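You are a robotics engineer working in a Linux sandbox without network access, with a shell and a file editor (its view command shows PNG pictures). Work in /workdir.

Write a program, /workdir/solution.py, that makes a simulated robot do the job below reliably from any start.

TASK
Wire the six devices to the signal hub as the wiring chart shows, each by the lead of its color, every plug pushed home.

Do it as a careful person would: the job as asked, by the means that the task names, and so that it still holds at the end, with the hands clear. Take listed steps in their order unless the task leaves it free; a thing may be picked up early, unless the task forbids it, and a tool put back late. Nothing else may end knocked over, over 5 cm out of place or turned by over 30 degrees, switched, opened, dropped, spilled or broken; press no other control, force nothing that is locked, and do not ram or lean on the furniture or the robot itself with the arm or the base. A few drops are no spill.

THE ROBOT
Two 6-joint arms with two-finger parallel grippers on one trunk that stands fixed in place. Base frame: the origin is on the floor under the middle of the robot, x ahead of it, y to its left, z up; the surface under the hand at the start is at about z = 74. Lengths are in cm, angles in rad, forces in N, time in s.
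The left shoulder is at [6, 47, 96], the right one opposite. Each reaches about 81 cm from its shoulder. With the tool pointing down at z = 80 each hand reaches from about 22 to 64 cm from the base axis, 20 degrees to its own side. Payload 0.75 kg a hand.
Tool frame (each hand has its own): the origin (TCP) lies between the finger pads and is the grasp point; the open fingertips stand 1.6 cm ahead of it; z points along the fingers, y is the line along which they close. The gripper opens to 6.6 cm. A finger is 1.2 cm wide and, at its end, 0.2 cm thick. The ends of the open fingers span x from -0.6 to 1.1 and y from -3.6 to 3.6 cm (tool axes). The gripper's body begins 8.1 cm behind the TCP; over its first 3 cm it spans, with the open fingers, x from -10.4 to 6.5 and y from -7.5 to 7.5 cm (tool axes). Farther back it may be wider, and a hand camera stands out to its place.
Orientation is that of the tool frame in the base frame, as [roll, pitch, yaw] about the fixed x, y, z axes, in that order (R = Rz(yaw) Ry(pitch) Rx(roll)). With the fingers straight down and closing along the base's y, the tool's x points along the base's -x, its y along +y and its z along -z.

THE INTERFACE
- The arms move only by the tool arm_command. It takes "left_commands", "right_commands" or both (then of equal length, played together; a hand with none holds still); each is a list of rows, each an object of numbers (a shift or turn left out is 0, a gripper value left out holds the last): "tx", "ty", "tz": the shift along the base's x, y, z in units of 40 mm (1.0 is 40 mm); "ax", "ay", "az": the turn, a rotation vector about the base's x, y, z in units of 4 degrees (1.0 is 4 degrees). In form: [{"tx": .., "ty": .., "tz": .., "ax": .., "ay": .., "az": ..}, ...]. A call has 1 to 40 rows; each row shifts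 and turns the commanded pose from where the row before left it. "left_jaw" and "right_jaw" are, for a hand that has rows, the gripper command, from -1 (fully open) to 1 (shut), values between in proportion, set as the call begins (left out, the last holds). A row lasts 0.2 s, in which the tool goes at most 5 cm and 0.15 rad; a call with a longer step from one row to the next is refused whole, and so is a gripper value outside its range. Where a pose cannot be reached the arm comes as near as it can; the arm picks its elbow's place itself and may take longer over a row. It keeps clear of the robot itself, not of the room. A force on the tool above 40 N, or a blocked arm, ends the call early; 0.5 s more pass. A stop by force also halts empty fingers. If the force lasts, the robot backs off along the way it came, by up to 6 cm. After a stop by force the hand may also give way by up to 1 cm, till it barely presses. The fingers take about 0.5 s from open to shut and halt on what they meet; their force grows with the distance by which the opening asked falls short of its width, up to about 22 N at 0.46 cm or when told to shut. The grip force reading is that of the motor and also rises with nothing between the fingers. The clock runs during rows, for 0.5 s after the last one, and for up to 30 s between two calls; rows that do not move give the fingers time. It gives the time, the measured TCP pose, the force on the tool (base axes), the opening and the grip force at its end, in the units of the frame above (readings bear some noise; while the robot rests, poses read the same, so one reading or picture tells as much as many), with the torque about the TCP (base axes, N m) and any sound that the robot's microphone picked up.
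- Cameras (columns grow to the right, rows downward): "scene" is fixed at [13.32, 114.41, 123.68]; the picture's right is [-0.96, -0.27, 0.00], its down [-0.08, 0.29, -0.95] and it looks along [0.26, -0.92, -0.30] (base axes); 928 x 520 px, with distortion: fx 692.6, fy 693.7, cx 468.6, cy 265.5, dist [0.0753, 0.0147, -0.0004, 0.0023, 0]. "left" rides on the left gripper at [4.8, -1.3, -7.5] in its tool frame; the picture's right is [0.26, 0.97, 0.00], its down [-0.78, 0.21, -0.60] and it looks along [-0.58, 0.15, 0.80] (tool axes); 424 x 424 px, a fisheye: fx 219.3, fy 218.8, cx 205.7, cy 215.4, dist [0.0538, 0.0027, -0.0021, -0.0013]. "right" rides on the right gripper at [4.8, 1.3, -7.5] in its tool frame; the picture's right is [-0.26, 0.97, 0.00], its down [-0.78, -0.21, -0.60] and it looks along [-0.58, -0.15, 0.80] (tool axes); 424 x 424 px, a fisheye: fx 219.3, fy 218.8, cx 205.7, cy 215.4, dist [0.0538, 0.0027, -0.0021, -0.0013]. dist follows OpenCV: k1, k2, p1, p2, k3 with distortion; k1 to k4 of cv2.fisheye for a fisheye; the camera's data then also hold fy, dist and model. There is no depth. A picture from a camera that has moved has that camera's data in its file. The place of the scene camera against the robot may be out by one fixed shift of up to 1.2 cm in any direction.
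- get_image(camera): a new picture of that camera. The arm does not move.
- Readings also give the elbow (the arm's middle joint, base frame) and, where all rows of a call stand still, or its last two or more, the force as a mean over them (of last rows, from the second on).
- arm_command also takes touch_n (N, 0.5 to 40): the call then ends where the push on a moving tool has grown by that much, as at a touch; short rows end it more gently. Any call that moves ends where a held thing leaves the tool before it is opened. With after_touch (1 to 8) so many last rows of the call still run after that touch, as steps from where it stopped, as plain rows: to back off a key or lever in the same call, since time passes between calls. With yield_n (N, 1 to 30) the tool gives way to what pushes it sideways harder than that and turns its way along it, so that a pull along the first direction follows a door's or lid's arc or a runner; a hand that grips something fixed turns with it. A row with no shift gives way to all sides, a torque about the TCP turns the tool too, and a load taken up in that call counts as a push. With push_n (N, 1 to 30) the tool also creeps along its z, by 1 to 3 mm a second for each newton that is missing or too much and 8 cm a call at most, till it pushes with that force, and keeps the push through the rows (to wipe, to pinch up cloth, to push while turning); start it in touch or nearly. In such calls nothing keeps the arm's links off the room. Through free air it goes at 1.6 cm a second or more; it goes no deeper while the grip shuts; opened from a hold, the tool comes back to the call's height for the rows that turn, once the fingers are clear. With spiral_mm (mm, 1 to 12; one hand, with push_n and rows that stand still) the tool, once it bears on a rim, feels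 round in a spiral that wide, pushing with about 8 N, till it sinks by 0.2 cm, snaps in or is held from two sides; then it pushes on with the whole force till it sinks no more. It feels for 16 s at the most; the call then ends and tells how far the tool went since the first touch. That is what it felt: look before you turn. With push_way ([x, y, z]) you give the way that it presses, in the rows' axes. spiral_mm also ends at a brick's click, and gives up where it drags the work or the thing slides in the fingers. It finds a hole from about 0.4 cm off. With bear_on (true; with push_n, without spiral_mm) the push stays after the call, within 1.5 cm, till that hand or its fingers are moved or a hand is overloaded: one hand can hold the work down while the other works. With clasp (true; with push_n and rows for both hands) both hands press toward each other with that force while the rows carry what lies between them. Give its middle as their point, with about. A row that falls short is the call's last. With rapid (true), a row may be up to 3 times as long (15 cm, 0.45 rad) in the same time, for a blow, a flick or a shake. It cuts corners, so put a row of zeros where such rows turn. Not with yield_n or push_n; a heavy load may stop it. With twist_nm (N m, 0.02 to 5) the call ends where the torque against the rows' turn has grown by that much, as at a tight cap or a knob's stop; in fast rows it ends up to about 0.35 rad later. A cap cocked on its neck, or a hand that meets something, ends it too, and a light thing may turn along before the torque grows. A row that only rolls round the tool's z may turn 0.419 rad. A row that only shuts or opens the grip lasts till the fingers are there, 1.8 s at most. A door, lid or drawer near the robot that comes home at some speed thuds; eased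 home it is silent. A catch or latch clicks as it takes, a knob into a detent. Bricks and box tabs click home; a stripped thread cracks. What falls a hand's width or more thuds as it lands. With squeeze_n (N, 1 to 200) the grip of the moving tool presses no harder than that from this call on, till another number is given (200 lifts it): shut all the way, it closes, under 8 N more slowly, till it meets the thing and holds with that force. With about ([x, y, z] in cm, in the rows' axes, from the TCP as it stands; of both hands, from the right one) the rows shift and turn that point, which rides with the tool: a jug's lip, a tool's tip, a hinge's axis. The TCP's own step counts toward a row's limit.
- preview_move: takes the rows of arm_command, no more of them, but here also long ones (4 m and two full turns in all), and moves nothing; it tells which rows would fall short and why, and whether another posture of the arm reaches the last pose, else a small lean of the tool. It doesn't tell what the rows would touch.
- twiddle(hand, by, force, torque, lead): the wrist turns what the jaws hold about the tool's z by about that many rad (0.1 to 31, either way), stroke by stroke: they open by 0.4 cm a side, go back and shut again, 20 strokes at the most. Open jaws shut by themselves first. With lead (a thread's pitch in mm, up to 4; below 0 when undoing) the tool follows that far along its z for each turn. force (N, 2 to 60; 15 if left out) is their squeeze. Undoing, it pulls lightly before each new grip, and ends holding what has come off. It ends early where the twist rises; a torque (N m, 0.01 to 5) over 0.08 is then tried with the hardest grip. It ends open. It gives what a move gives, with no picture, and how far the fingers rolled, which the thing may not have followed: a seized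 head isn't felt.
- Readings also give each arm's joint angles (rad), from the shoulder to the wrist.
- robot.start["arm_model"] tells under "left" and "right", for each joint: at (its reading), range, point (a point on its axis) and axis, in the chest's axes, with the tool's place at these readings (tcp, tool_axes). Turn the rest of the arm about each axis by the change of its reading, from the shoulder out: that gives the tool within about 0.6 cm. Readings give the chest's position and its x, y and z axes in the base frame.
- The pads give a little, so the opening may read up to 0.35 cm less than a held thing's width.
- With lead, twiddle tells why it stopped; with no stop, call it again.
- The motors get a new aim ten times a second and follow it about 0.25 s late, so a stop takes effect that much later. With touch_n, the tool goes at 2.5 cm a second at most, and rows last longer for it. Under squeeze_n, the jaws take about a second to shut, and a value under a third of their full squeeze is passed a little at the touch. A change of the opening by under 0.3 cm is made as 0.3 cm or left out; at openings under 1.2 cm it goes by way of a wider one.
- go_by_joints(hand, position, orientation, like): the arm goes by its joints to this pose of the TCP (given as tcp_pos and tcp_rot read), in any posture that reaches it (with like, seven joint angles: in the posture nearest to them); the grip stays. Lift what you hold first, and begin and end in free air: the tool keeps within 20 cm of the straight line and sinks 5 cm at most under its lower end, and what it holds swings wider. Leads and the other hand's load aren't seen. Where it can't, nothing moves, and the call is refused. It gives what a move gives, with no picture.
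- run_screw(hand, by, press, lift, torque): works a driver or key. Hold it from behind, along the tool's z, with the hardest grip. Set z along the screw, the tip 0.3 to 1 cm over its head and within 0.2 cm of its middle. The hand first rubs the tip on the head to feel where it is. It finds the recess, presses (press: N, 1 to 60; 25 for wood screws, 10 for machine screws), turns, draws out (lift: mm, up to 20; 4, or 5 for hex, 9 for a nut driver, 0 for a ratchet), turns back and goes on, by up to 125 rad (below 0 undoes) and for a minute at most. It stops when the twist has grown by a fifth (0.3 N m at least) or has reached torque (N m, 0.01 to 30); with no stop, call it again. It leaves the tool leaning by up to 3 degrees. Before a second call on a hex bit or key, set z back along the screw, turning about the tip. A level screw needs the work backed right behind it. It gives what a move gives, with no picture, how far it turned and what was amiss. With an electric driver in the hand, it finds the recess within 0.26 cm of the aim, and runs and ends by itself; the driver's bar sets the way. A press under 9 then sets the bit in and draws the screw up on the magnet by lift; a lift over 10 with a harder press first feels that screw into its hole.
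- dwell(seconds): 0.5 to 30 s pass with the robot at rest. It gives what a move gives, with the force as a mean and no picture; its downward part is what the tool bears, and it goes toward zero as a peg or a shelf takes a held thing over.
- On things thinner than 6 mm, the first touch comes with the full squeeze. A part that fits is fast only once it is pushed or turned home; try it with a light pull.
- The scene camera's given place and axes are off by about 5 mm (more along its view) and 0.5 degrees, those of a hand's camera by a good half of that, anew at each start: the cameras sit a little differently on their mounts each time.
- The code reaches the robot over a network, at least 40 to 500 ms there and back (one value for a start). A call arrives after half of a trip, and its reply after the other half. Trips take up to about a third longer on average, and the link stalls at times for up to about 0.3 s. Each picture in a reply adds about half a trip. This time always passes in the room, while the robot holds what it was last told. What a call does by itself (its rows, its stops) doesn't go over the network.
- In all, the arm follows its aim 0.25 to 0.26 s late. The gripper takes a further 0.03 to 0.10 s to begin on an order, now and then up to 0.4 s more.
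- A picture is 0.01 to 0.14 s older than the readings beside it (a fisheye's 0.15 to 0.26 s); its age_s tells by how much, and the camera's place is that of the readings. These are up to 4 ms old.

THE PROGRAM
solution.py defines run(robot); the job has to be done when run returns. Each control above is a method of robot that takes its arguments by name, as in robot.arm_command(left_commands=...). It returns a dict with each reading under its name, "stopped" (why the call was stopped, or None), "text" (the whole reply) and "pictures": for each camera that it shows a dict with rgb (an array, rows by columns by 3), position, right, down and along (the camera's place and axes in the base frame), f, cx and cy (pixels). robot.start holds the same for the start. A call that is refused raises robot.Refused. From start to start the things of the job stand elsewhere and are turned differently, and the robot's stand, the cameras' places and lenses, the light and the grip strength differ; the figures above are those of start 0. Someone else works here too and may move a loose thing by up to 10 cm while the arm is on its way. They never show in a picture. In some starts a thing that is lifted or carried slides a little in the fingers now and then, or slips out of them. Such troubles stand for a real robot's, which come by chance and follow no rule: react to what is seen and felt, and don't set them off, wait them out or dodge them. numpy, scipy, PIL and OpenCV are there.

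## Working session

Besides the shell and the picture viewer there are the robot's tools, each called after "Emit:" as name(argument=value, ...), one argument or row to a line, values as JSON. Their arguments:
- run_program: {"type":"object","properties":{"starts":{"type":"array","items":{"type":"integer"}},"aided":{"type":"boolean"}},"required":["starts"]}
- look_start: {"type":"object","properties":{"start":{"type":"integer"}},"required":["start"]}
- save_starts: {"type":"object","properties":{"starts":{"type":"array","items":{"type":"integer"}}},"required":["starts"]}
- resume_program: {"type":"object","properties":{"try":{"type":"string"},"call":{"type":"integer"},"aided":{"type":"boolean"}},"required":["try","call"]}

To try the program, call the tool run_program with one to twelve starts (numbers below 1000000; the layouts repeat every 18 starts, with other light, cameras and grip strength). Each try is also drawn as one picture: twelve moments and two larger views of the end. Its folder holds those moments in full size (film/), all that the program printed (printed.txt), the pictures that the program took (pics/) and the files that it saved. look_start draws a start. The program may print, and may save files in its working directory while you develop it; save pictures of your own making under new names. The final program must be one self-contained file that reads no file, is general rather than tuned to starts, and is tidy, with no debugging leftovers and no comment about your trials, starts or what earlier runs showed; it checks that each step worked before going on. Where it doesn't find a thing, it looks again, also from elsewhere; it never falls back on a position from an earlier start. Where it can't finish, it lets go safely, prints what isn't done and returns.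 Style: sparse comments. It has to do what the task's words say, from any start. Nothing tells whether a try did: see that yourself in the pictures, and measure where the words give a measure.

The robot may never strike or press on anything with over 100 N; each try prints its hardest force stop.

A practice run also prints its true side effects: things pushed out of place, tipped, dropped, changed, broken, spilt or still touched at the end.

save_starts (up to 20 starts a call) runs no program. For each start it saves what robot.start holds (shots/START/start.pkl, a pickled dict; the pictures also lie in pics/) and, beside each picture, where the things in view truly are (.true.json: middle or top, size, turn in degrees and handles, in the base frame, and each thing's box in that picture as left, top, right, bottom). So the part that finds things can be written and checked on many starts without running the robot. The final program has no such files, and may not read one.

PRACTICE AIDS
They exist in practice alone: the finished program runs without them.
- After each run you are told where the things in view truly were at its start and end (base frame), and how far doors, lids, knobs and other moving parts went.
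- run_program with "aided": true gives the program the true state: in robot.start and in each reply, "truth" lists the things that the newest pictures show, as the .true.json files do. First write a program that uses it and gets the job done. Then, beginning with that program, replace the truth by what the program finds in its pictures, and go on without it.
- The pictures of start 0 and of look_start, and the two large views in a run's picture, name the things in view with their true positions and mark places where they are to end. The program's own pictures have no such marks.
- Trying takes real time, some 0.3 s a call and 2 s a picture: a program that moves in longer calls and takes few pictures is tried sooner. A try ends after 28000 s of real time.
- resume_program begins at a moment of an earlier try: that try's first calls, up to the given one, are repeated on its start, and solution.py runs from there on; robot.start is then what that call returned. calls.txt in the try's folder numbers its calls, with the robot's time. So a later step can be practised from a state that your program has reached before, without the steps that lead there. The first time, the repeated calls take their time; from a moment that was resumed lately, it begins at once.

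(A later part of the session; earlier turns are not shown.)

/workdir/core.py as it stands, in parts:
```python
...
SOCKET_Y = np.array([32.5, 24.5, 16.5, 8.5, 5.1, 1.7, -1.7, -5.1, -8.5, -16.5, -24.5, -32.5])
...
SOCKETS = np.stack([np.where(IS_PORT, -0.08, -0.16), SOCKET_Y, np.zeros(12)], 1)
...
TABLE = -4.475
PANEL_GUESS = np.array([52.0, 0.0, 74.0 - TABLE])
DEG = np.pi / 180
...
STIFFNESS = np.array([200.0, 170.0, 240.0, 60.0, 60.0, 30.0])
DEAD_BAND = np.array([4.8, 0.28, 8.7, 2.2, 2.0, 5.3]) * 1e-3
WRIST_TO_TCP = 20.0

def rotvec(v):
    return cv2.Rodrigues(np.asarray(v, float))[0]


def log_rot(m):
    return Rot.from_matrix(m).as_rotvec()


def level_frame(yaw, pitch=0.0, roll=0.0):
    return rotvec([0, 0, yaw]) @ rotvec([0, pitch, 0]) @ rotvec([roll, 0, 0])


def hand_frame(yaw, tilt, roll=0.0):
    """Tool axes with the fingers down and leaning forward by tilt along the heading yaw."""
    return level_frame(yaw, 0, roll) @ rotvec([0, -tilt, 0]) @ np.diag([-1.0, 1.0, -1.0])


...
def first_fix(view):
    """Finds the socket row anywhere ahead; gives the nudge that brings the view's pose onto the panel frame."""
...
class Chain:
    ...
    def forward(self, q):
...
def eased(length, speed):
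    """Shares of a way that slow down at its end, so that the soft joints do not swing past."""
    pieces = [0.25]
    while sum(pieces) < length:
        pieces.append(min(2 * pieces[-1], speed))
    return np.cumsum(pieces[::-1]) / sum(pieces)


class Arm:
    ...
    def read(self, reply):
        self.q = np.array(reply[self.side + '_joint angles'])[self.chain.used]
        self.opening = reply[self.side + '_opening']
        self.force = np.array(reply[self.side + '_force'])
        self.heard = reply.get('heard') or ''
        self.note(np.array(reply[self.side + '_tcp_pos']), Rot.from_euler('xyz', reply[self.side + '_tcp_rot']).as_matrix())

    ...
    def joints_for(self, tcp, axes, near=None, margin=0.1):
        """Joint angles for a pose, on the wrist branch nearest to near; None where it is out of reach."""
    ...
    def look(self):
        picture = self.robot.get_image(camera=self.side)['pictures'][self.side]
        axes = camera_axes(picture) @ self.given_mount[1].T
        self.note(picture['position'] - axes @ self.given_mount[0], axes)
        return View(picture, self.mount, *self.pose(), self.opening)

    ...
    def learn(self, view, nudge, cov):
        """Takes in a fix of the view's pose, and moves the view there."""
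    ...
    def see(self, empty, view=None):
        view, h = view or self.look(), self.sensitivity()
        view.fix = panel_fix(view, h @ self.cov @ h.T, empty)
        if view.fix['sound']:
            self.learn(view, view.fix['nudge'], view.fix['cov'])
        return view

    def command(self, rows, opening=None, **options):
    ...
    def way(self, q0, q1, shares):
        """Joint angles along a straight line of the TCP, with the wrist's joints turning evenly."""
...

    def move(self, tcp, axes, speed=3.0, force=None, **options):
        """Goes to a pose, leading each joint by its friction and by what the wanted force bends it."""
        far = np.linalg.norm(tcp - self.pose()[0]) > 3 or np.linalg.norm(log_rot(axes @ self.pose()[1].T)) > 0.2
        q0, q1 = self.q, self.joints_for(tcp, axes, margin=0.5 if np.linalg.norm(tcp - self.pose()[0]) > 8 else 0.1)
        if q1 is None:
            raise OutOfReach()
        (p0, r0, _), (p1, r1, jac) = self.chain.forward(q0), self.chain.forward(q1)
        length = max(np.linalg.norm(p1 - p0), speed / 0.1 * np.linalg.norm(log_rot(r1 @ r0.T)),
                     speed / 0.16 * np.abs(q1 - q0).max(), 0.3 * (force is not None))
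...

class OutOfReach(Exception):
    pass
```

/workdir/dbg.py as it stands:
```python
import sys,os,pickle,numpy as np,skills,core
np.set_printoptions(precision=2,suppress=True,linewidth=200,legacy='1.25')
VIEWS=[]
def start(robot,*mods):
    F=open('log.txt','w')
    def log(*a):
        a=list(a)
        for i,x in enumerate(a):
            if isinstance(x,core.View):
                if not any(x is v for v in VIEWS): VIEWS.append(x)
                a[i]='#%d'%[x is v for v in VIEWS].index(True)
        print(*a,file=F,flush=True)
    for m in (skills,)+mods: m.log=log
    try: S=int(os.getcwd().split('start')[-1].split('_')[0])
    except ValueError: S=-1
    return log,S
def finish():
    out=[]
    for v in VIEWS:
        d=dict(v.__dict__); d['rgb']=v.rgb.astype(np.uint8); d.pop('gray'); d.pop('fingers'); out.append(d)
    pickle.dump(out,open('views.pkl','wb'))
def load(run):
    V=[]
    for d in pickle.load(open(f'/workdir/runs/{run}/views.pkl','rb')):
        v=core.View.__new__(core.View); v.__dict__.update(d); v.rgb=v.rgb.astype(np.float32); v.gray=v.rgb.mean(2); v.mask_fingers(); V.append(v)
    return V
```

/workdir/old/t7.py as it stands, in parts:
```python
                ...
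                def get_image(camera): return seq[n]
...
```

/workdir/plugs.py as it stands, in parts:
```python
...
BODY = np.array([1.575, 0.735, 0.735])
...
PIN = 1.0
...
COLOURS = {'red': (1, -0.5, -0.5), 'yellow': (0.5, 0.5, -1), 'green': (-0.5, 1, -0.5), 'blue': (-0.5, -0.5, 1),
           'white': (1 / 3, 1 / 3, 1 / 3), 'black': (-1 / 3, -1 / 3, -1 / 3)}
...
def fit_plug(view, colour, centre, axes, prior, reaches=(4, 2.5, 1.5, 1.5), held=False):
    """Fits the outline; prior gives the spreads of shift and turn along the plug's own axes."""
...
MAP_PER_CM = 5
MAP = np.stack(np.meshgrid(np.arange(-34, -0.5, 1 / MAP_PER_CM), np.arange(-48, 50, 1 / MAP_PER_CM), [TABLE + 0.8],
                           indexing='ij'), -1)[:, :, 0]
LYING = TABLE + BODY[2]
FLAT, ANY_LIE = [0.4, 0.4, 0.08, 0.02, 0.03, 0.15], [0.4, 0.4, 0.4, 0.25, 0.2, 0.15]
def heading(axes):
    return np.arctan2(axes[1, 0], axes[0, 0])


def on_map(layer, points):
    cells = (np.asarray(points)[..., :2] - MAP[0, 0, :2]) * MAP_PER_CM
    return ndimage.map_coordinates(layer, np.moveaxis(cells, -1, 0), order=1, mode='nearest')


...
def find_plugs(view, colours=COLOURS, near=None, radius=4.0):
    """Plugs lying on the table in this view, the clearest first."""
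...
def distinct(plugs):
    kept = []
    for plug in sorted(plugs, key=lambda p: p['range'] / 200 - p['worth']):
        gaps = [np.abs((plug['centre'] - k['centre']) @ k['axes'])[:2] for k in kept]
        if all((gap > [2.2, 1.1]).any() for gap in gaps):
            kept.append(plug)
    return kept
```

View /workdir/tmp/m.png

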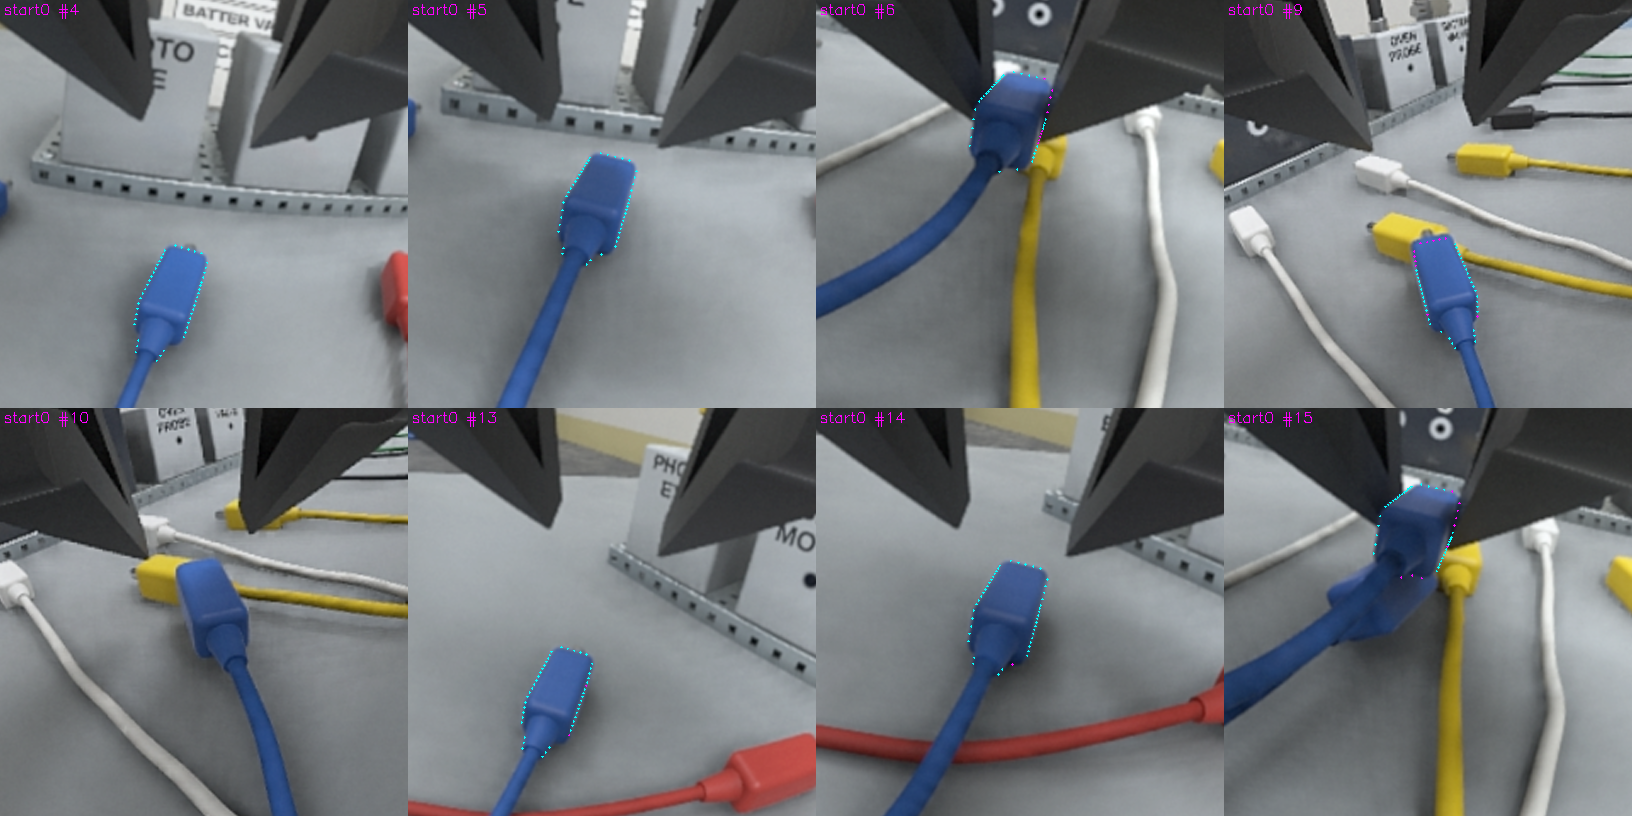

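```bash
cd /workdir; python3 - <<'E'
s=open('/workdir/core.py').read()
a=s.index("    def move(self"); b=s.index("class OutOfReach")
s=s[:a]+'''    def move(self, tcp, axes, speed=3.0, force=None, near=None, **options):
        """Goes to a pose, leading each joint by its friction and by what the wanted force bends it."""
        q0, q1 = self.q, self.joints_for(tcp, axes, near)
        if q1 is None:
            raise Failed('out of reach')
        (p0, r0, _), (p1, r1, jac) = self.chain.forward(q0), self.chain.forward(q1)
        length = max(np.linalg.norm(p1 - p0), speed / 0.1 * np.linalg.norm(log_rot(r1 @ r0.T)),
                     speed / 0.16 * np.abs(q1 - q0).max(), 0.3 * (force is not None))
        far = np.linalg.norm(p1 - p0) > 4 or np.abs(q1 - q0).max() > 0.5
        shares = eased(length, speed)
        path = [q0] + list(self.way(q0, q1, shares))
        rates = q1 - (path[-min(4, len(path))] if far else q0)
        band = DEAD_BAND.copy()
        band[1] *= np.linalg.norm((p1 - WRIST_TO_TCP * r1[:, 2] - self.chain.points[1])[:2])
        lead = np.where(np.abs(rates) > 5e-4, np.sign(rates) * band, np.clip(self.lead, -band, band))
        if force is not None:
            lead = lead + jac[:3].T @ force / 100 / STIFFNESS
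        aims = [self.chain.forward(q + self.lead + s * (lead - self.lead))[:2] for q, s in zip(path, np.r_[0, shares])]
        rows = []
        for (pa, ra), (pb, rb) in zip(aims, aims[1:]):
            step = np.r_[(pb - pa) / 4, log_rot(rb @ ra.T) / DEG / 4]
            count = int(max(np.linalg.norm(step[:3]) / 1.2, np.linalg.norm(step[3:]) / 2.1)) + 1
            rows += [dict(zip(('tx', 'ty', 'tz', 'ax', 'ay', 'az'), map(float, step / count)))] * count
        for first in range(0, len(rows), 40):
            reply = self.command(rows[first:first + 40], **options)
            if reply['stopped']:
                return reply
        short = q1 - self.q
        if np.abs(short).max() > 0.5:
            self.lead = np.zeros(6)
        elif force is None:
            doubt = np.where(np.abs(self.q - q0) > 2e-3, 1.0 if far else 0.6, 0.0)
            self.lead = lead + short - doubt * np.clip(short, *np.array([-1, 1]) * (0.03 if far else 0.006))
        else:
            self.lead = lead + short
        return reply
'''
s=s.replace("def rotvec(v):","class Failed(Exception):\n    pass\n\n\ndef rotvec(v):",1)
open('/workdir/core.py','w').write(s)
E
cat > skills.py <<'E'
from plugs import *

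TILT = 44 * DEG
GRIP = np.array([0.55, 0.0, -1.3])
PICK_OPENING = 2.9
TIP = BODY[0] + PIN
CARRY_Z = 5.0
# Corners of the gripper in the tool frame: finger rail, motor, camera and wrist.
GRIPPER = np.array([[x, y, z] for xs, half, zs in (((-3, 3), 7.5, (-8.1, -11)), ((-10.4, 6.5), 2.8, (-8.1, -11)),
                                                   ((-4, 4), 4, (-16, -22)), ((-2, 1.5), 3, (-4,)))
                    for x in xs for y in (-half, 0, half) for z in zs])
BODY_POINTS = np.array([[a, b, 0] for a in np.linspace(-1, 1, 9) * BODY[0] for b in np.linspace(-1, 1, 5) * BODY[1]])


def log(*words):
    pass


def grasp_pose(centre, yaw, tilt):
    return centre - level_frame(yaw) @ GRIP, hand_frame(yaw, tilt)


def hits_panel(tcp, axes):
    x, y, z = (tcp + GRIPPER @ axes.T).T
    face = np.select([z > 19, (z > 5.5) & (np.abs(y) < 11), z > 7, z > 1.5], [6, 6, 0.6, -0.6], -5)
    return (x > np.where(np.abs(y) < 38, face, 6)).any() or z.min() < TABLE + 1.6


class Hold:
    """A plug's pose in the tool frame."""

    def __init__(self, colour, centre, axes):
        self.colour, self.centre, self.axes = colour, centre, axes

    def tool_pose(self, centre, axes):
        tool = axes @ self.axes.T
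        return centre - tool @ self.centre, tool

    def plug_pose(self, tcp, tool):
        return tcp + tool @ self.centre, tool @ self.axes

    def seating_pose(self, socket, depth, aside=(0, 0)):
        return self.tool_pose(SOCKETS[socket] + [depth - TIP, *aside], np.eye(3))

    def refit(self, view):
        centre, axes = self.plug_pose(view.tcp, view.axes)
        fit = fit_plug(view, self.colour, centre, axes, [0.2, 0.05, 0.2, 0.005, 0.08, 0.01], held=True)
        if fit['share'] < 0.8:
            fits = [fit_plug(view, self.colour, centre + axes @ [a, 0, b], axes @ rotvec([0, pitch, 0]),
                             [0.3, 0.05, 0.3, 0.005, 0.15, 0.01], (6, 4, 2.5, 1.5, 1.5), held=True)
                    for a, b, pitch in itertools.product((-0.6, 0, 0.6), (-0.3, 0.2), (-0.25, 0, 0.25))]
            fit = max([fit] + fits, key=lambda f: f['share'] - 0.1 * np.linalg.norm(f['centre'] - centre))
        view.plugs = [fit]
        if fit['share'] > 0.55:
            self.centre, self.axes = view.axes.T @ (fit['centre'] - view.tcp), view.axes.T @ fit['axes']
        log('   hold', '%.2f' % fit['share'], hand_frame(0, TILT) @ self.centre, log_rot(hand_frame(0, TILT) @ self.axes) / DEG)
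        return fit['share'] > 0.55


class Hand(Arm):
    """An arm's skills at the panel."""

    def __init__(self, robot, side, empty):
        super().__init__(robot, side)
        self.empty = empty
        self.hold = None

    def miss(self, tcp, axes):
        now = self.pose()
        return np.linalg.norm(now[0] - tcp) + 5 * np.linalg.norm(log_rot(now[1] @ axes.T))

    def wrist_room(self, tcp, axes):
        """How much farther the arm could stretch at a pose."""
        shoulder = rotvec(self.state[9:12]) @ (self.chain.points[1] - PANEL_GUESS + self.state[6:9])
        return 58.6 - np.linalg.norm(tcp - WRIST_TO_TCP * axes[:, 2] - shoulder, axis=-1)

    def can_reach(self, tcp, axes, room=0.0):
        return self.wrist_room(tcp, axes) > room and not hits_panel(tcp, axes) and self.joints_for(tcp, axes) is not None

    def go(self, tcp, axes, within=1.5, **options):
        tcp = np.asarray(tcp, float)
        for _ in range(2):
            reply = self.move(tcp, axes, **options)
            log('   go', self.side, tcp, 'miss %.2f' % self.miss(tcp, axes), self.q[3:], self.force.round(), reply['stopped'] or '', self.heard)
            if reply['stopped']:
                raise Failed(reply['stopped'])
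            if self.miss(tcp, axes) < within:
                break
        if self.miss(tcp, axes) > max(3, 2 * within):
            raise Failed('the hand did not arrive')

    def travel(self, tcp, axes, then=None, **options):
        """Goes up, across and down to a pose, on the wrist branch that suits the pose after it."""
        here, tool = self.pose()
        tcp, near = np.asarray(tcp, float), None
        if np.linalg.norm((tcp - here)[:2]) > 4 or np.linalg.norm(log_rot(axes @ tool.T)) > 0.5:
            near = self.joints_for(*(then or (tcp, axes)), margin=0.8)
            if here[2] < CARRY_Z - 2:
                self.go([min(here[0], -5), here[1], CARRY_Z], tool, 3)
            if tcp[2] < CARRY_Z - 2:
                self.go([min(tcp[0], -6), tcp[1], CARRY_Z], axes, 2, speed=4.5, near=near, **options)
                near = None
        self.go(tcp, axes, speed=4, near=near, **options)

    def view(self):
        view = self.see(self.empty)
        log('   see', view.fix['sockets'], view.fix['holes'], view.fix['sound'], view.fix['nudge'] * [1, 1, 1, 57, 57, 57], '%.1f' % view.fix['surprise'], view)
        return view

    def find_panel(self):
        for place in ([-13, 10, 11], [-17, 6, 12], [-17, 16, 9], [-10, 4, 13], [-20, 10, 8]):
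            self.go(np.multiply(place, [1, self.sign, 1]), hand_frame(0, 45 * DEG), speed=4.5)
            view = self.look()
            nudge = first_fix(view)
            if nudge is not None:
                self.learn(view, nudge, np.diag([0.2] * 3 + [0.01] * 3) ** 2)
                if self.see(self.empty, view).fix['sound']:
                    log('panel', self.state[:6] / DEG, self.state[6:12], view)
                    return
        raise Failed('the hub was not found')

    def rest(self, aside=20):
        pose = np.array([-17, aside * self.sign, 17]), hand_frame(0, 14 * DEG)
        if self.miss(*pose) > 3:
            self.travel(*pose, opening=6.6)

    def spot(self, plug):
        view = self.view()
        fits = [dict(plug, **fit_plug(view, plug['colour'], plug['centre'], plug['axes'], ANY_LIE))]
        fits += find_plugs(view, [plug['colour']], plug['centre'], 3)
        fit = max(fits, key=lambda f: f['share'] - 0.08 * np.linalg.norm(f['centre'] - plug['centre'])
                  + 0.05 * (abs(f['centre'][2] - LYING) < 0.15))
        view.plugs = [fit]
        log('   spot', fit['centre'], log_rot(level_frame(-heading(fit['axes'])) @ fit['axes']) / DEG, round(heading(fit['axes']) / DEG), [round(p['share'], 2) for p in fits])
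        if fit['share'] < 0.55:
            raise Failed('the plug is not where it was')
        return fit

    def pick(self, plug, tilt, others):
        """Grips a plug from above and lifts it; the fingers keep clear of the other plugs."""
        def grasp():
            centre = np.r_[plug['centre'][:2], max(plug['centre'][2], LYING)]
            lean = np.clip(tilt + np.arcsin(plug['axes'][2, 0]), tilt - 10 * DEG, 48 * DEG)
            pose = grasp_pose(centre, heading(plug['axes']), lean)
            if not self.can_reach(*pose, -0.8):
                raise Failed('the plug is out of reach')
            return pose

        tcp, axes = grasp()
        self.travel(tcp + [0, 0, 6], axes, (tcp, axes), opening=PICK_OPENING)
        plug = self.spot(plug)
        flat = level_frame(heading(plug['axes']))
        around = np.vstack([[[0, 9, 0], [0, -9, 0]]] + [(p['centre'] + BODY_POINTS @ p['axes'].T - plug['centre']) @ flat for p in others])
        around = around[np.abs(around[:, 0]) < 1.3, 1]
        left, right = (np.clip((np.abs(around[around * s > 0]).min() - BODY[1]) / 2 - 0.15, 0.15, 0.7) for s in (1, -1))
        aside = flat[:, 1] * (left - right) / 2
        tcp, axes = grasp()
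        self.travel(tcp + aside + [0, 0, 2.5], axes, opening=2 * BODY[1] + left + right)
        plug = self.spot(plug)
        tcp, axes = grasp()
        self.go(tcp + aside, axes, 0.3, speed=1)
        self.command([{}] * 3, opening=0)
        here, tool = self.pose()
        log('   shut', self.opening, here - tcp, left, right)
        if not 1.1 < self.opening < 2.4:
            raise Failed('the grip missed')
        square = level_frame(heading(tool @ np.diag([-1, 1, -1])), -np.arcsin(plug['axes'][2, 0]))
        pitch = log_rot(hand_frame(0, 0) @ tool.T @ square)[1]
        self.hold = Hold(plug['colour'], tool.T @ (plug['centre'] - here) * [1, 0, 1], hand_frame(0, 0).T @ rotvec([0, pitch, 0]))
        self.go([min(here[0], -5), here[1], CARRY_Z], tool, 3)
        return self.hold.refit(self.view()) and self.opening < 1.65

    def let_go(self, opening=2.6):
        self.command([{}] * 2, opening=max(opening, self.opening + 0.6))
        self.hold = None
        here, tool = self.pose()
        self.go(here + [0, 0, 4] - 1.0 * level_frame(heading(tool @ np.diag([-1, 1, -1])))[:, 0], tool, 3)

    def lay(self, spot, yaw):
        tcp, axes = self.hold.tool_pose(np.array([*spot, LYING + 0.1]), level_frame(yaw))
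        tcp[2] = max(tcp[2], TABLE + 1.95)
        self.travel(tcp + [0, 0, 2], axes, (tcp, axes))
        self.view()
        self.go(tcp, axes, 2, speed=1)
        self.let_go()

    def tip(self, socket):
        centre, axes = self.hold.plug_pose(*self.pose())
        return centre + TIP * axes[:, 0] - SOCKETS[socket]

    def push(self, socket, depth, force, aside=(0, 0)):
        reply = self.move(*self.hold.seating_pose(socket, depth, aside), speed=0.4, force=np.array([force, 0, 0.0]))
        log('   push', force, self.tip(socket), self.force.round(), reply['stopped'] or '', self.heard)
        return reply

    def insert(self, socket):
        hold = self.hold
        self.travel(*hold.seating_pose(socket, -4), hold.seating_pose(socket, 0))
        for gap in (1.5, 0.4):
            hold.refit(self.view())
            log('   tip', self.tip(socket))
            self.go(*hold.seating_pose(socket, -gap), speed=1.5)
        hold.refit(self.view())
        log('   tip', self.tip(socket))
        self.push(socket, 0.0, 0)
        self.push(socket, 0.5, 4)
        if self.tip(socket)[0] < 0.25:
            reply = self.command([{}] * 3, push_n=8, spiral_mm=5, push_way=[1, 0, 0])
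            self.lead = np.zeros(6)
            log('   spiral', self.tip(socket), self.force.round(), reply['stopped'], self.heard)
        aside = self.tip(socket)[1:]
        for force in (6, 11, 16, 21, 26):
            if 'snap' in self.heard or self.push(socket, 1.0, force, aside)['stopped']:
                break
        self.move(*self.pose(), force=np.zeros(3))
        self.let_go(2.4)
        view = self.view()
        fit = fit_plug(view, hold.colour, SOCKETS[socket] - [BODY[0], 0, 0], np.eye(3), [.4, .05, .05, .1, .03, .03], (5, 3, 1.5, 1.5))
        view.plugs = [fit]
        log('   seat', fit['centre'] - SOCKETS[socket], log_rot(fit['axes']) / DEG, '%.2f' % fit['share'])
        return fit['share'] > 0.6 and fit['centre'][0] - SOCKETS[socket, 0] > -BODY[0] - 0.25
E
cat > job.py <<'E'
from skills import *

CORD = 40.0
DRAG_SPAN = 28.0


def spread_heading(apart):
    """The heading that a plug springs to when it lies so far to the left of its twin."""
    return np.sign(apart) * np.clip((np.abs(apart) - 8) * 2, -10, 40) * DEG


def cord_course(socket, other):
    """Points of a cord's course over the table, from a socket to its other end."""
    start = SOCKETS[socket, :2] - [4, 0]
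    depth = np.sqrt(max(CORD ** 2 - np.sum((other - start) ** 2), 0)) * 0.62
    t = np.linspace(0, 1, 40)[:, None]
    bend = np.array([depth, 0]), np.array([depth, 0.25 * (other - start)[1] * (other[0] < -4.5)])
    return ((1 - t) ** 3 * start + 3 * t * (1 - t) ** 2 * (start - bend[0]) + 3 * t ** 2 * (1 - t) * (other - bend[1])
            + t ** 3 * other)


class Job:
    def __init__(self, robot):
        self.empty = set(range(12))
        self.hands = [Hand(robot, side, self.empty) for side in ('left', 'right')]
        self.wiring = {'yellow': (0, 3), 'black': (1, 5), 'red': (2, 4), 'white': (6, 9), 'blue': (8, 10), 'green': (7, 11)}
        self.setbacks = dict.fromkeys(COLOURS, 0.0)
        self.plugs, self.clutter, self.last = [], {}, None

    def open_sockets(self, colour):
        return [s for s in self.wiring[colour] if s in self.empty]

    def begin(self):
        left, right = self.hands
        left.find_panel()
        left.rest()
        right.state[6:12] = left.state[6:12]
        right.find_panel()

    def survey(self):
        views = []
        for hand in self.hands:
            hand.rest()
        for hand in self.hands:
            views.append(hand.view())
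            views[-1].plugs = [p for p in find_plugs(views[-1]) if p['worth'] > 0.45]
            views[-1].survey = True
        found = distinct([p for view in views for p in view.plugs])
        self.plugs = [p for c in COLOURS for p in [p for p in found if p['colour'] == c][:len(self.open_sockets(c))]]
        nearest = np.argmin([np.linalg.norm(MAP - v.eye, axis=-1) + 999 * ~v.seen for v in views], 0)
        self.clutter = {c: np.choose(nearest, [v.maps[c] for v in views]) > 0.45 for c in COLOURS}
        log('SURVEY', ' '.join('%s(%.0f,%.0f,%d|%.1f)' % (p['colour'][:3], *p['centre'][:2], heading(p['axes']) / DEG, p['worth'])
                               for p in sorted(self.plugs, key=lambda p: -p['centre'][1])))

    def free_room(self, plug):
        """For each spot of the table, how far it is from everything but this plug and its cord."""
        taken = np.any([m for c, m in self.clutter.items() if c != plug['colour']], 0)
        taken = cv2.morphologyEx(taken.astype(np.uint8), cv2.MORPH_OPEN, np.ones((2, 2))) > 0
        for other in self.plugs:
            if other is not plug:
                taken |= (np.abs((MAP - other['centre']) @ other['axes'])[..., :2] < [TIP + 0.5, BODY[1] + 0.6]).all(-1)
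        return ndimage.distance_transform_edt(~taken) / MAP_PER_CM

    def twin(self, plug):
        """Where the lead's other end is, or None."""
        for other in self.plugs:
            if other is not plug and other['colour'] == plug['colour']:
                return other['centre'][:2]
        for socket in self.wiring[plug['colour']]:
            if socket not in self.empty:
                return SOCKETS[socket, :2] - [4, 0]

    def socket_for(self, plug):
        sockets, twin = self.open_sockets(plug['colour']), self.twin(plug)
        if twin is None:
            return min(sockets, key=lambda s: abs(SOCKET_Y[s] - plug['centre'][1]))
        return sockets[0 if plug['centre'][1] > twin[1] else -1]

    def inserters(self, socket):
        pose = grasp_pose(SOCKETS[socket] - [BODY[0], 0, 0], 0, TILT)
        return sorted((h for h in self.hands if h.can_reach(*pose, 0.5)), key=lambda h: -h.wrist_room(*pose))

    def grips(self, plug, tilts):
        """The hands and tilts that can take a plug, the best first."""
        poses = [(tilt * DEG, grasp_pose(plug['centre'], heading(plug['axes']), tilt * DEG)) for tilt in tilts]
        return [(hand, tilt) for tilt, pose in poses for hand in sorted(self.hands, key=lambda h: -h.wrist_room(*pose))
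                if hand.can_reach(*pose) and hand.wrist_room(pose[0] + [0, 0, 7], pose[1]) > 0]

    def trouble(self, plug, socket):
        """How badly a plug is hemmed in, and how much its cord would cover once it is plugged."""
        body = plug['centre'] + np.array([[a, 0, 0] for a in (-1, 0, 1)]) @ plug['axes'].T
        cost = 2 * np.clip(2.2 - on_map(self.free_room(plug), body).min(), 0, 2) + 4 * (1 - plug['worth'])
        twin = self.twin(plug)
        if twin is None:
            return cost + 3
        others = [p['centre'][:2] for p in self.plugs if p['colour'] != plug['colour']]
        if abs(twin[1] - SOCKET_Y[socket]) > DRAG_SPAN:
            twin = np.array([-10, SOCKET_Y[socket] + DRAG_SPAN * np.sign(twin[1] - SOCKET_Y[socket])])
            cost += 0.3 * sum(max(5 - np.linalg.norm(twin - p), 0) for p in others)
        course = cord_course(socket, twin)
        return cost + sum(np.clip(3.2 - np.linalg.norm(course - p, axis=1).min(), 0, 2) for p in others)

    def choose(self):
        options = []
        for plug in self.plugs:
            socket = self.socket_for(plug)
            direct = [g for g in self.grips(plug, (44,)) if g[0] in self.inserters(socket)]
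            grips = direct or self.grips(plug, (44, 30, 15, 0, -15))
            if grips:
                cost = (self.trouble(plug, socket) + self.setbacks[plug['colour']] + (not direct)
                        - 1.5 * (plug['colour'] == self.last))
                options.append((cost, plug, socket, *grips[0]))
        log('   options', ' '.join('%s>%d:%.1f' % (o[1]['colour'][:3], o[2], o[0]) for o in options))
        return min(options, key=lambda o: o[0])[1:] if options else None

    def lay_spot(self, hand, plug, socket):
        """A bare spot within this hand's reach, from which the plug can go on to its socket."""
        room, twin, options = self.free_room(plug), self.twin(plug), []
        footprint = np.array([[a, 0, 0] for a in (-2.5, -1, 0, 1, 2.2)])
        for y in np.arange(-40, 42, 1.0):
            yaw = 0 if twin is None else spread_heading(y - twin[1])
            spots = np.array([[x, y, LYING] for x in np.arange(-22, -6, 1.0)])
            giver = hand.wrist_room(*hand.hold.tool_pose(spots, level_frame(yaw)))
            taker = np.max([np.min([h.wrist_room(*grasp_pose(spots, yaw + turn, TILT)) for turn in (-0.2, 0.2)], 0)
                            for h in self.inserters(socket)], 0)
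            clear = on_map(room, spots[:, None] + footprint @ level_frame(yaw).T).min(1)
            cost = (-3 * np.minimum(clear, 2.8) + 1.5 * np.maximum(1.5 - taker, 0) + 999 * (giver < 0.5)
                    + 0.04 * abs(y - plug['centre'][1]) + 0.1 * np.abs(spots[:, 0] + 10))
            if twin is not None and len(self.open_sockets(plug['colour'])) == 1:
                cost += 999 * (np.linalg.norm(spots[:, :2] - twin, axis=1) > DRAG_SPAN + 4)
            options.append((cost.min(), spots[cost.argmin(), :2], yaw, clear[cost.argmin()], taker[cost.argmin()]))
        best = min(options, key=lambda o: o[0])
        log('   lay spot', best)
        return best[1:3]

    def make_room(self, hand, y):
        for other in self.hands:
            if other is not hand and (other.pose()[0][1] - y) * other.sign < 24:
                other.rest(max(36, y * other.sign + 24))

    def bring(self, plug, socket, hand, tilt):
        log('====', hand.side, plug['colour'], plug['centre'], socket, round(tilt / DEG))
        self.last = plug['colour']
        self.make_room(hand, plug['centre'][1])
        sound = hand.pick(plug, tilt, [p for p in self.plugs if p is not plug])
        if sound and hand.can_reach(*hand.hold.seating_pose(socket, 1.0), -0.3):
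            self.make_room(hand, SOCKET_Y[socket])
            if not hand.insert(socket):
                raise Failed('the plug is not home')
            self.empty.discard(socket)
        else:
            spot, yaw = self.lay_spot(hand, plug, socket)
            self.make_room(hand, spot[1])
            hand.lay(spot, yaw)

    def work(self):
        self.begin()
        for _ in range(24):
            self.survey()
            choice = self.choose()
            if not self.empty or choice is None:
                break
            try:
                self.bring(*choice)
            except Failed as reason:
                log('FAILED', reason)
                self.setbacks[choice[0]['colour']] += 1.5
                choice[2].let_go()
        log('END', self.empty)
E
cat > solution.py <<'E'
import sys,traceback; sys.path.insert(0,'/workdir')
import job,dbg
def run(robot):
    log,S=dbg.start(robot,job)
    try: job.Job(robot).work()
    except Exception: log(traceback.format_exc())
    dbg.finish(); robot.get_image(camera='scene')
E
cat > t2.py <<'E'
import dbg,pickle,time,job,skills
from job import *
job.log=skills.log=print
class R: pass
r=R(); r.start=pickle.load(open('shots/0/start.pkl','rb'))
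J=Job(r); V=dbg.load('011_start0')
for h,v in zip(J.hands,V[2:4]):
    h.rest=lambda *a:None; h.view=lambda v=v:v
t=time.time(); J.survey(); c=J.choose(); print(time.time()-t,c[0]['colour'],c[1:])
for p in J.plugs:
    if p['colour'] in('blue','black'):
        h=J.grips(p,(44,))[0][0]; t,R_=grasp_pose(p['centre'],0,TILT); h.hold=Hold('x',R_.T@(p['centre']-t),R_.T); J.lay_spot(h,p,J.socket_for(p))
print([[h.side for h in J.inserters(s)] for s in range(12)])
for tilt in (0,20,30,44,50):
  tool=hand_frame(.3,tilt*DEG); square=level_frame(.3,-.1); pitch=log_rot(hand_frame(0,0)@tool.T@square)[1]; print(log_rot((tool@hand_frame(0,0).T@rotvec([0,pitch,0]))@square.T),[hits_panel(*grasp_pose(SOCKETS[s]-[BODY[0],0,0],0,tilt*DEG)) for s in (0,3)])
E
python3 t2.py
```

```text
SURVEY blu(-6,30,-16|1.0) red(-6,22,-25|1.0) red(-10,14,-27|1.0) whi(-6,3,-6|1.0) yel(-14,-1,4|1.0) whi(-7,-5,-1|1.0) yel(-12,-9,10|1.0) bla(-11,-16,20|1.0) bla(-8,-23,20|1.0) gre(-6,-28,5|1.0)
   options red>2:0.0 red>4:2.8 yel>0:3.1 yel>3:2.8 gre>11:4.8 blu>8:6.5 whi>6:3.9 whi>9:5.7 bla>1:4.1 bla>5:4.4
1.4617738723754883 red (2, <skills.Hand object at 0x7f16b4128050>, 0.767944870877505)
   lay spot (-4.923442936473367, array([-22.,   2.]), 0, 2.4207119639388734, 5.5025524930139795)
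   lay spot (-6.875062838173069, array([-15.,  10.]), 0.6981317007977318, 2.993834566597238, 5.25090811369023)
   lay spot (-8.35628853053245, array([-10., -22.]), 0.05666836403901455, 3.2062439083762797, 23.464146295943827)
[['left'], ['left'], ['left'], ['left'], ['left'], ['left', 'right'], ['right', 'left'], ['right'], ['right'], ['right'], ['right'], ['right']]
[0. 0. 0.] [True, True]
[-0.  0.  0.] [True, True]
[-0.  0.  0.] [True, True]
[-0.  0. -0.] [False, False]
[0. 0. 0.] [False, False]
```

```bash
cd /workdir; python3 - <<'E'
s=open('job.py').read()
s=s.replace("""        log('SURVEY',""","""        self.unseen = ~np.any([v.seen for v in views], 0)
        log('SURVEY',""")
s=s.replace("""    def free_room(self, plug):""","""    def free_room(self, plug, also=False):""")
s=s.replace("np.ones((2, 2))) > 0\n","np.ones((2, 2))).astype(bool) | also\n")
s=s.replace("room, twin, options = self.free_room(plug), ","room, twin, options = self.free_room(plug, self.unseen), ")
open('job.py','w').write(s)
s=open('skills.py').read()
s=s.replace("np.abs(y) < 11","np.abs(y) < 12.5")
open('skills.py','w').write(s)
E
```

```text
(no output)
```

Emit:
run_program(
  starts=[0,3,7,14],
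)

```text
start 0: the program ran to its end; ended at 126 s after 66 calls; force stops 0; side effects: none; picture: runs/012_start0/film.png
truly, at the start (base frame, cm): yellow lead middle [27.2, -10.6, 74.4]; yellow plug middle [38.4, -4.9, 74.7], turned -86.0 degrees; yellow plug middle [39.9, -13.1, 74.7], turned -81.0 degrees; black lead middle [31.7, -27.6, 74.3]; black plug middle [41.6, -19.6, 74.7], turned -70.0 degrees; black plug middle [44.4, -27.1, 74.7], turned -70.0 degrees; red lead middle [33.2, 19.4, 74.3]; red plug middle [45.7, 17.6, 74.7], turned -117.0 degrees; red plug middle [42.1, 10.4, 74.7], turned -117.0 degrees; white lead middle [33.8, -3.9, 74.3]; white plug middle [46.4, -1.5, 74.7], turned -97.0 degrees; white plug middle [45.0, -9.4, 74.7], turned -92.0 degrees; blue lead middle [35.6, 33.9, 74.3]; blue plug middle [48.3, 34.1, 74.7], turned -108.0 degrees; blue plug middle [45.8, 26.4, 74.7], turned -108.0 degrees; green lead middle [34.6, -37.2, 74.3]
truly, at the end (base frame, cm): yellow lead middle [27.2, -10.6, 74.4]; yellow plug middle [38.4, -4.9, 74.7], turned -86.0 degrees; yellow plug middle [39.9, -13.1, 74.7], turned -81.0 degrees; black lead middle [31.7, -27.6, 74.3]; black plug middle [41.6, -19.6, 74.7], turned -70.0 degrees; black plug middle [44.4, -27.1, 74.7], turned -70.0 degrees; red lead middle [38.7, 6.9, 76.2]; red plug middle [50.4, 12.5, 78.5], turned -89.0 degrees; red plug middle [50.4, 1.1, 78.4], turned -90.0 degrees; white lead middle [33.8, -3.9, 74.3]; white plug middle [46.4, -1.5, 74.7], turned -97.0 degrees; white plug middle [45.0, -9.4, 74.7], turned -92.0 degrees; blue lead middle [35.6, 33.9, 74.3]; blue plug middle [48.3, 34.1, 74.7], turned -108.0 degrees; blue plug middle [45.8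, 26.4, 74.7], turned -108.0 degrees; green lead middle [34.6, -37.2, 74.3]

start 3: the program ran to its end; ended at 52 s after 41 calls; force stops 0; side effects: none; picture: runs/012_start3/film.png
truly, at the start (base frame, cm): yellow lead middle [34.5, -16.7, 74.4]; yellow plug middle [47.0, -14.3, 74.7], turned -95.0 degrees; yellow plug middle [45.9, -22.3, 74.7], turned -98.0 degrees; black lead middle [31.7, -14.0, 74.3]; black plug middle [43.8, -10.4, 74.7], turned -92.0 degrees; black plug middle [43.7, -18.4, 74.7], turned -93.0 degrees; red lead middle [32.6, 19.0, 74.5]; red plug middle [45.4, 19.8, 74.8], turned -103.0 degrees; red plug middle [43.2, 12.1, 74.7], turned -107.0 degrees; white lead middle [33.2, -2.1, 74.3]; white plug middle [44.9, 2.8, 74.7], turned -86.0 degrees; white plug middle [45.5, -5.2, 74.7], turned -86.0 degrees; blue lead middle [35.1, 25.4, 74.3]; blue plug middle [44.8, 33.3, 74.7], turned -71.0 degrees; blue plug middle [48.0, 25.9, 74.7], turned -71.0 degrees; green lead middle [39.3, -45.5, 74.3]
truly, at the end (base frame, cm): yellow lead middle [34.6, -16.6, 74.4]; yellow plug middle [47.1, -14.3, 74.7], turned -98.0 degrees; yellow plug middle [45.9, -22.3, 74.7], turned -98.0 degrees; black lead middle [36.2, -9.2, 74.7]; black plug middle [44.1, -9.9, 74.7], turned -115.0 degrees; black plug middle [48.6, -2.6, 75.1], turned -55.0 degrees; red lead middle [32.6, 19.0, 74.5]; red plug middle [45.4, 19.8, 74.8], turned -103.0 degrees; red plug middle [43.2, 12.1, 74.7], turned -107.0 degrees; white lead middle [33.2, -2.1, 74.3]; white plug middle [44.9, 2.8, 74.7], turned -86.0 degrees; white plug middle [45.5, -5.2, 74.7], turned -86.0 degrees; blue lead middle [35.1, 25.4, 74.3]; blue plug middle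 [44.8, 33.3, 74.7], turned -71.0 degrees; blue plug middle [48.0, 25.9, 74.7], turned -71.0 degrees; green lead middle [39.3, -45.5, 74.3]

start 7: the program ran to its end; ended at 72 s after 41 calls; force stops 0; side effects: none; picture: runs/012_start7/film.png
truly, at the start (base frame, cm): yellow lead middle [36.1, -9.4, 74.3]; yellow plug middle [48.4, -6.4, 74.7], turned -95.0 degrees; yellow plug middle [47.8, -14.3, 74.7], turned -95.0 degrees; black lead middle [28.4, -22.7, 74.3]; black plug middle [40.8, -19.7, 74.7], turned -95.0 degrees; black plug middle [40.1, -27.7, 74.7], turned -95.0 degrees; red lead middle [32.9, 14.8, 74.3]; red plug middle [44.5, 19.9, 74.7], turned -85.0 degrees; red plug middle [45.2, 12.0, 74.7], turned -85.0 degrees; white lead middle [27.0, -2.7, 74.4]; white plug middle [39.9, -0.7, 74.7], turned -100.0 degrees; white plug middle [37.9, -8.9, 74.8], turned -98.0 degrees; blue lead middle [26.1, 30.2, 74.3]; blue plug middle [38.5, 32.8, 74.7], turned -97.0 degrees; blue plug middle [37.5, 24.8, 74.7], turned -97.0 degrees; green lead middle [40.4, -47.3, 74.3]
truly, at the end (base frame, cm): yellow lead middle [36.1, -9.3, 74.3]; yellow plug middle [48.4, -6.4, 74.7], turned -95.0 degrees; yellow plug middle [47.8, -14.3, 74.7], turned -94.0 degrees; black lead middle [33.4, -6.2, 74.7]; black plug middle [41.6, -18.3, 74.7], turned 48.0 degrees; black plug middle [46.6, -3.7, 74.7], turned 77.0 degrees; red lead middle [32.9, 14.8, 74.3]; red plug middle [44.5, 19.9, 74.7], turned -85.0 degrees; red plug middle [45.2, 12.0, 74.7], turned -85.0 degrees; white lead middle [27.0, -2.6, 74.4]; white plug middle [39.9, -0.7, 74.7], turned -100.0 degrees; white plug middle [37.9, -8.9, 74.8], turned -100.0 degrees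; blue lead middle [26.1, 30.2, 74.3]; blue plug middle [38.5, 32.8, 74.7], turned -97.0 degrees; blue plug middle [37.5, 24.8, 74.7], turned -97.0 degrees; green lead middle [40.4, -47.3, 74.3]

start 14: the program ran to its end; ended at 153 s after 101 calls; force stops 0; side effects: none; picture: runs/012_start14/film.png
truly, at the start (base frame, cm): yellow lead middle [33.1, -6.1, 74.4]; yellow plug middle [45.6, -5.7, 74.7], turned -107.0 degrees; yellow plug middle [43.8, -13.2, 74.7], turned -106.0 degrees; black lead middle [27.2, -25.0, 74.3]; black plug middle [37.7, -17.9, 74.7], turned -74.0 degrees; black plug middle [39.9, -25.6, 74.7], turned -74.0 degrees; red lead middle [29.4, 16.6, 74.5]; red plug middle [41.8, 19.7, 74.8], turned -94.0 degrees; red plug middle [41.1, 11.8, 74.7], turned -95.0 degrees; white lead middle [33.1, 2.5, 74.4]; white plug middle [46.5, 6.3, 74.7], turned -86.0 degrees; white plug middle [43.6, -1.1, 74.8], turned -83.0 degrees; blue lead middle [31.8, 23.9, 74.3]; blue plug middle [39.2, 34.3, 74.7], turned -54.0 degrees; blue plug middle [43.9, 27.8, 74.7], turned -54.0 degrees; green lead middle [31.0, -37.5, 74.3]
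truly, at the end (base frame, cm): yellow lead middle [33.3, -5.7, 74.4]; yellow plug middle [45.6, -5.7, 74.7], turned -107.0 degrees; yellow plug middle [43.9, -13.2, 74.7], turned -108.0 degrees; black lead middle [35.0, -4.1, 76.2]; black plug middle [39.9, -16.1, 74.7], turned 39.0 degrees; black plug middle [48.6, -2.3, 74.7], turned 37.0 degrees; red lead middle [35.8, 6.2, 75.4]; red plug middle [42.1, 19.4, 74.7], turned -57.0 degrees; red plug middle [50.4, 1.0, 78.5], turned -88.0 degrees; white lead middle [33.2, 2.7, 74.4]; white plug middle [46.5, 6.3, 74.7], turned -86.0 degrees; white plug middle [43.7, -1.1, 74.8], turned -84.0 degrees; blue lead middle [31.8, 23.9, 74.3]; blue plug middle [39.2, 34.3, 74.7], turned -54.0 degrees; blue plug middle [43.9, 27.8, 74.7], turned -54.0 degrees; green lead middle [38.4, -20.3, 75.2]
```

```bash
cd /workdir; for s in 0 3 7 14; do echo "--- $s"; grep -E "^(====|FAILED|END|Trace|[A-Za-z]*Error)|seat|spiral|lay spot" runs/012_start$s/log.txt | cut -c1-150; done
```

```text
--- 0
==== left red [-6.29 21.59 -3.79] 2 44
   spiral [ 0.91  0.03 -0.04] [-1.  1.  1.] stopped in row 3 (left hand): it sank and bears again, or is held from two sides; the commanded pose is no
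   seat [-1.51 -0.01  0.01] [1.8  0.76 0.83] 1.00
==== left red [-8.47 12.82 -3.81] 4 44
   spiral [ 0.76 -0.05 -0.06] [-1.  3.  1.] stopped in row 3 (left hand): it sank and bears again, or is held from two sides; the commanded pose is no
   seat [-1.72 -0.01  0.04] [-0.04  0.26 -0.05] 1.00
==== right green [ -4.99 -35.68  -3.78] 11 44
FAILED the hand did not arrive
Traceback (most recent call last):
--- 3
==== right black [ -8.38 -14.33  -3.71] 5 44
   seat [-1.64  0.02 -0.02] [-3.64  0.38 -0.86] 0.02
FAILED the plug is not home
Traceback (most recent call last):
--- 7
==== right black [-11.95 -23.72  -3.69] 5 44
   seat [-2.14 -0.03  0.02] [ 6.05 -0.51  0.16] 0.11
FAILED the plug is not home
Traceback (most recent call last):
--- 14
==== right black [-12.23 -21.52  -3.7 ] 5 44
   seat [-1.58  0.05 -0.  ] [ 5.51 -0.02 -1.56] 0.07
FAILED the plug is not home
==== left red [-10.95  15.78  -3.76] 4 44
   spiral [ 0.89 -0.1  -0.21] [-3.  4.  2.] stopped in row 3 (left hand): it sank and bears again, or is held from two sides; the commanded pose is no
   seat [-1.65 -0.05  0.02] [ 0.46 -0.34  1.6 ] 0.98
==== right green [ -8.49 -35.43  -3.82] 11 44
FAILED the hand did not arrive
==== right green [ -9.84 -27.51  -3.82] 7 44
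   seat [-1.61  0.03  0.05] [ 1.35  1.36 -0.28] 1.00
Traceback (most recent call last):
```

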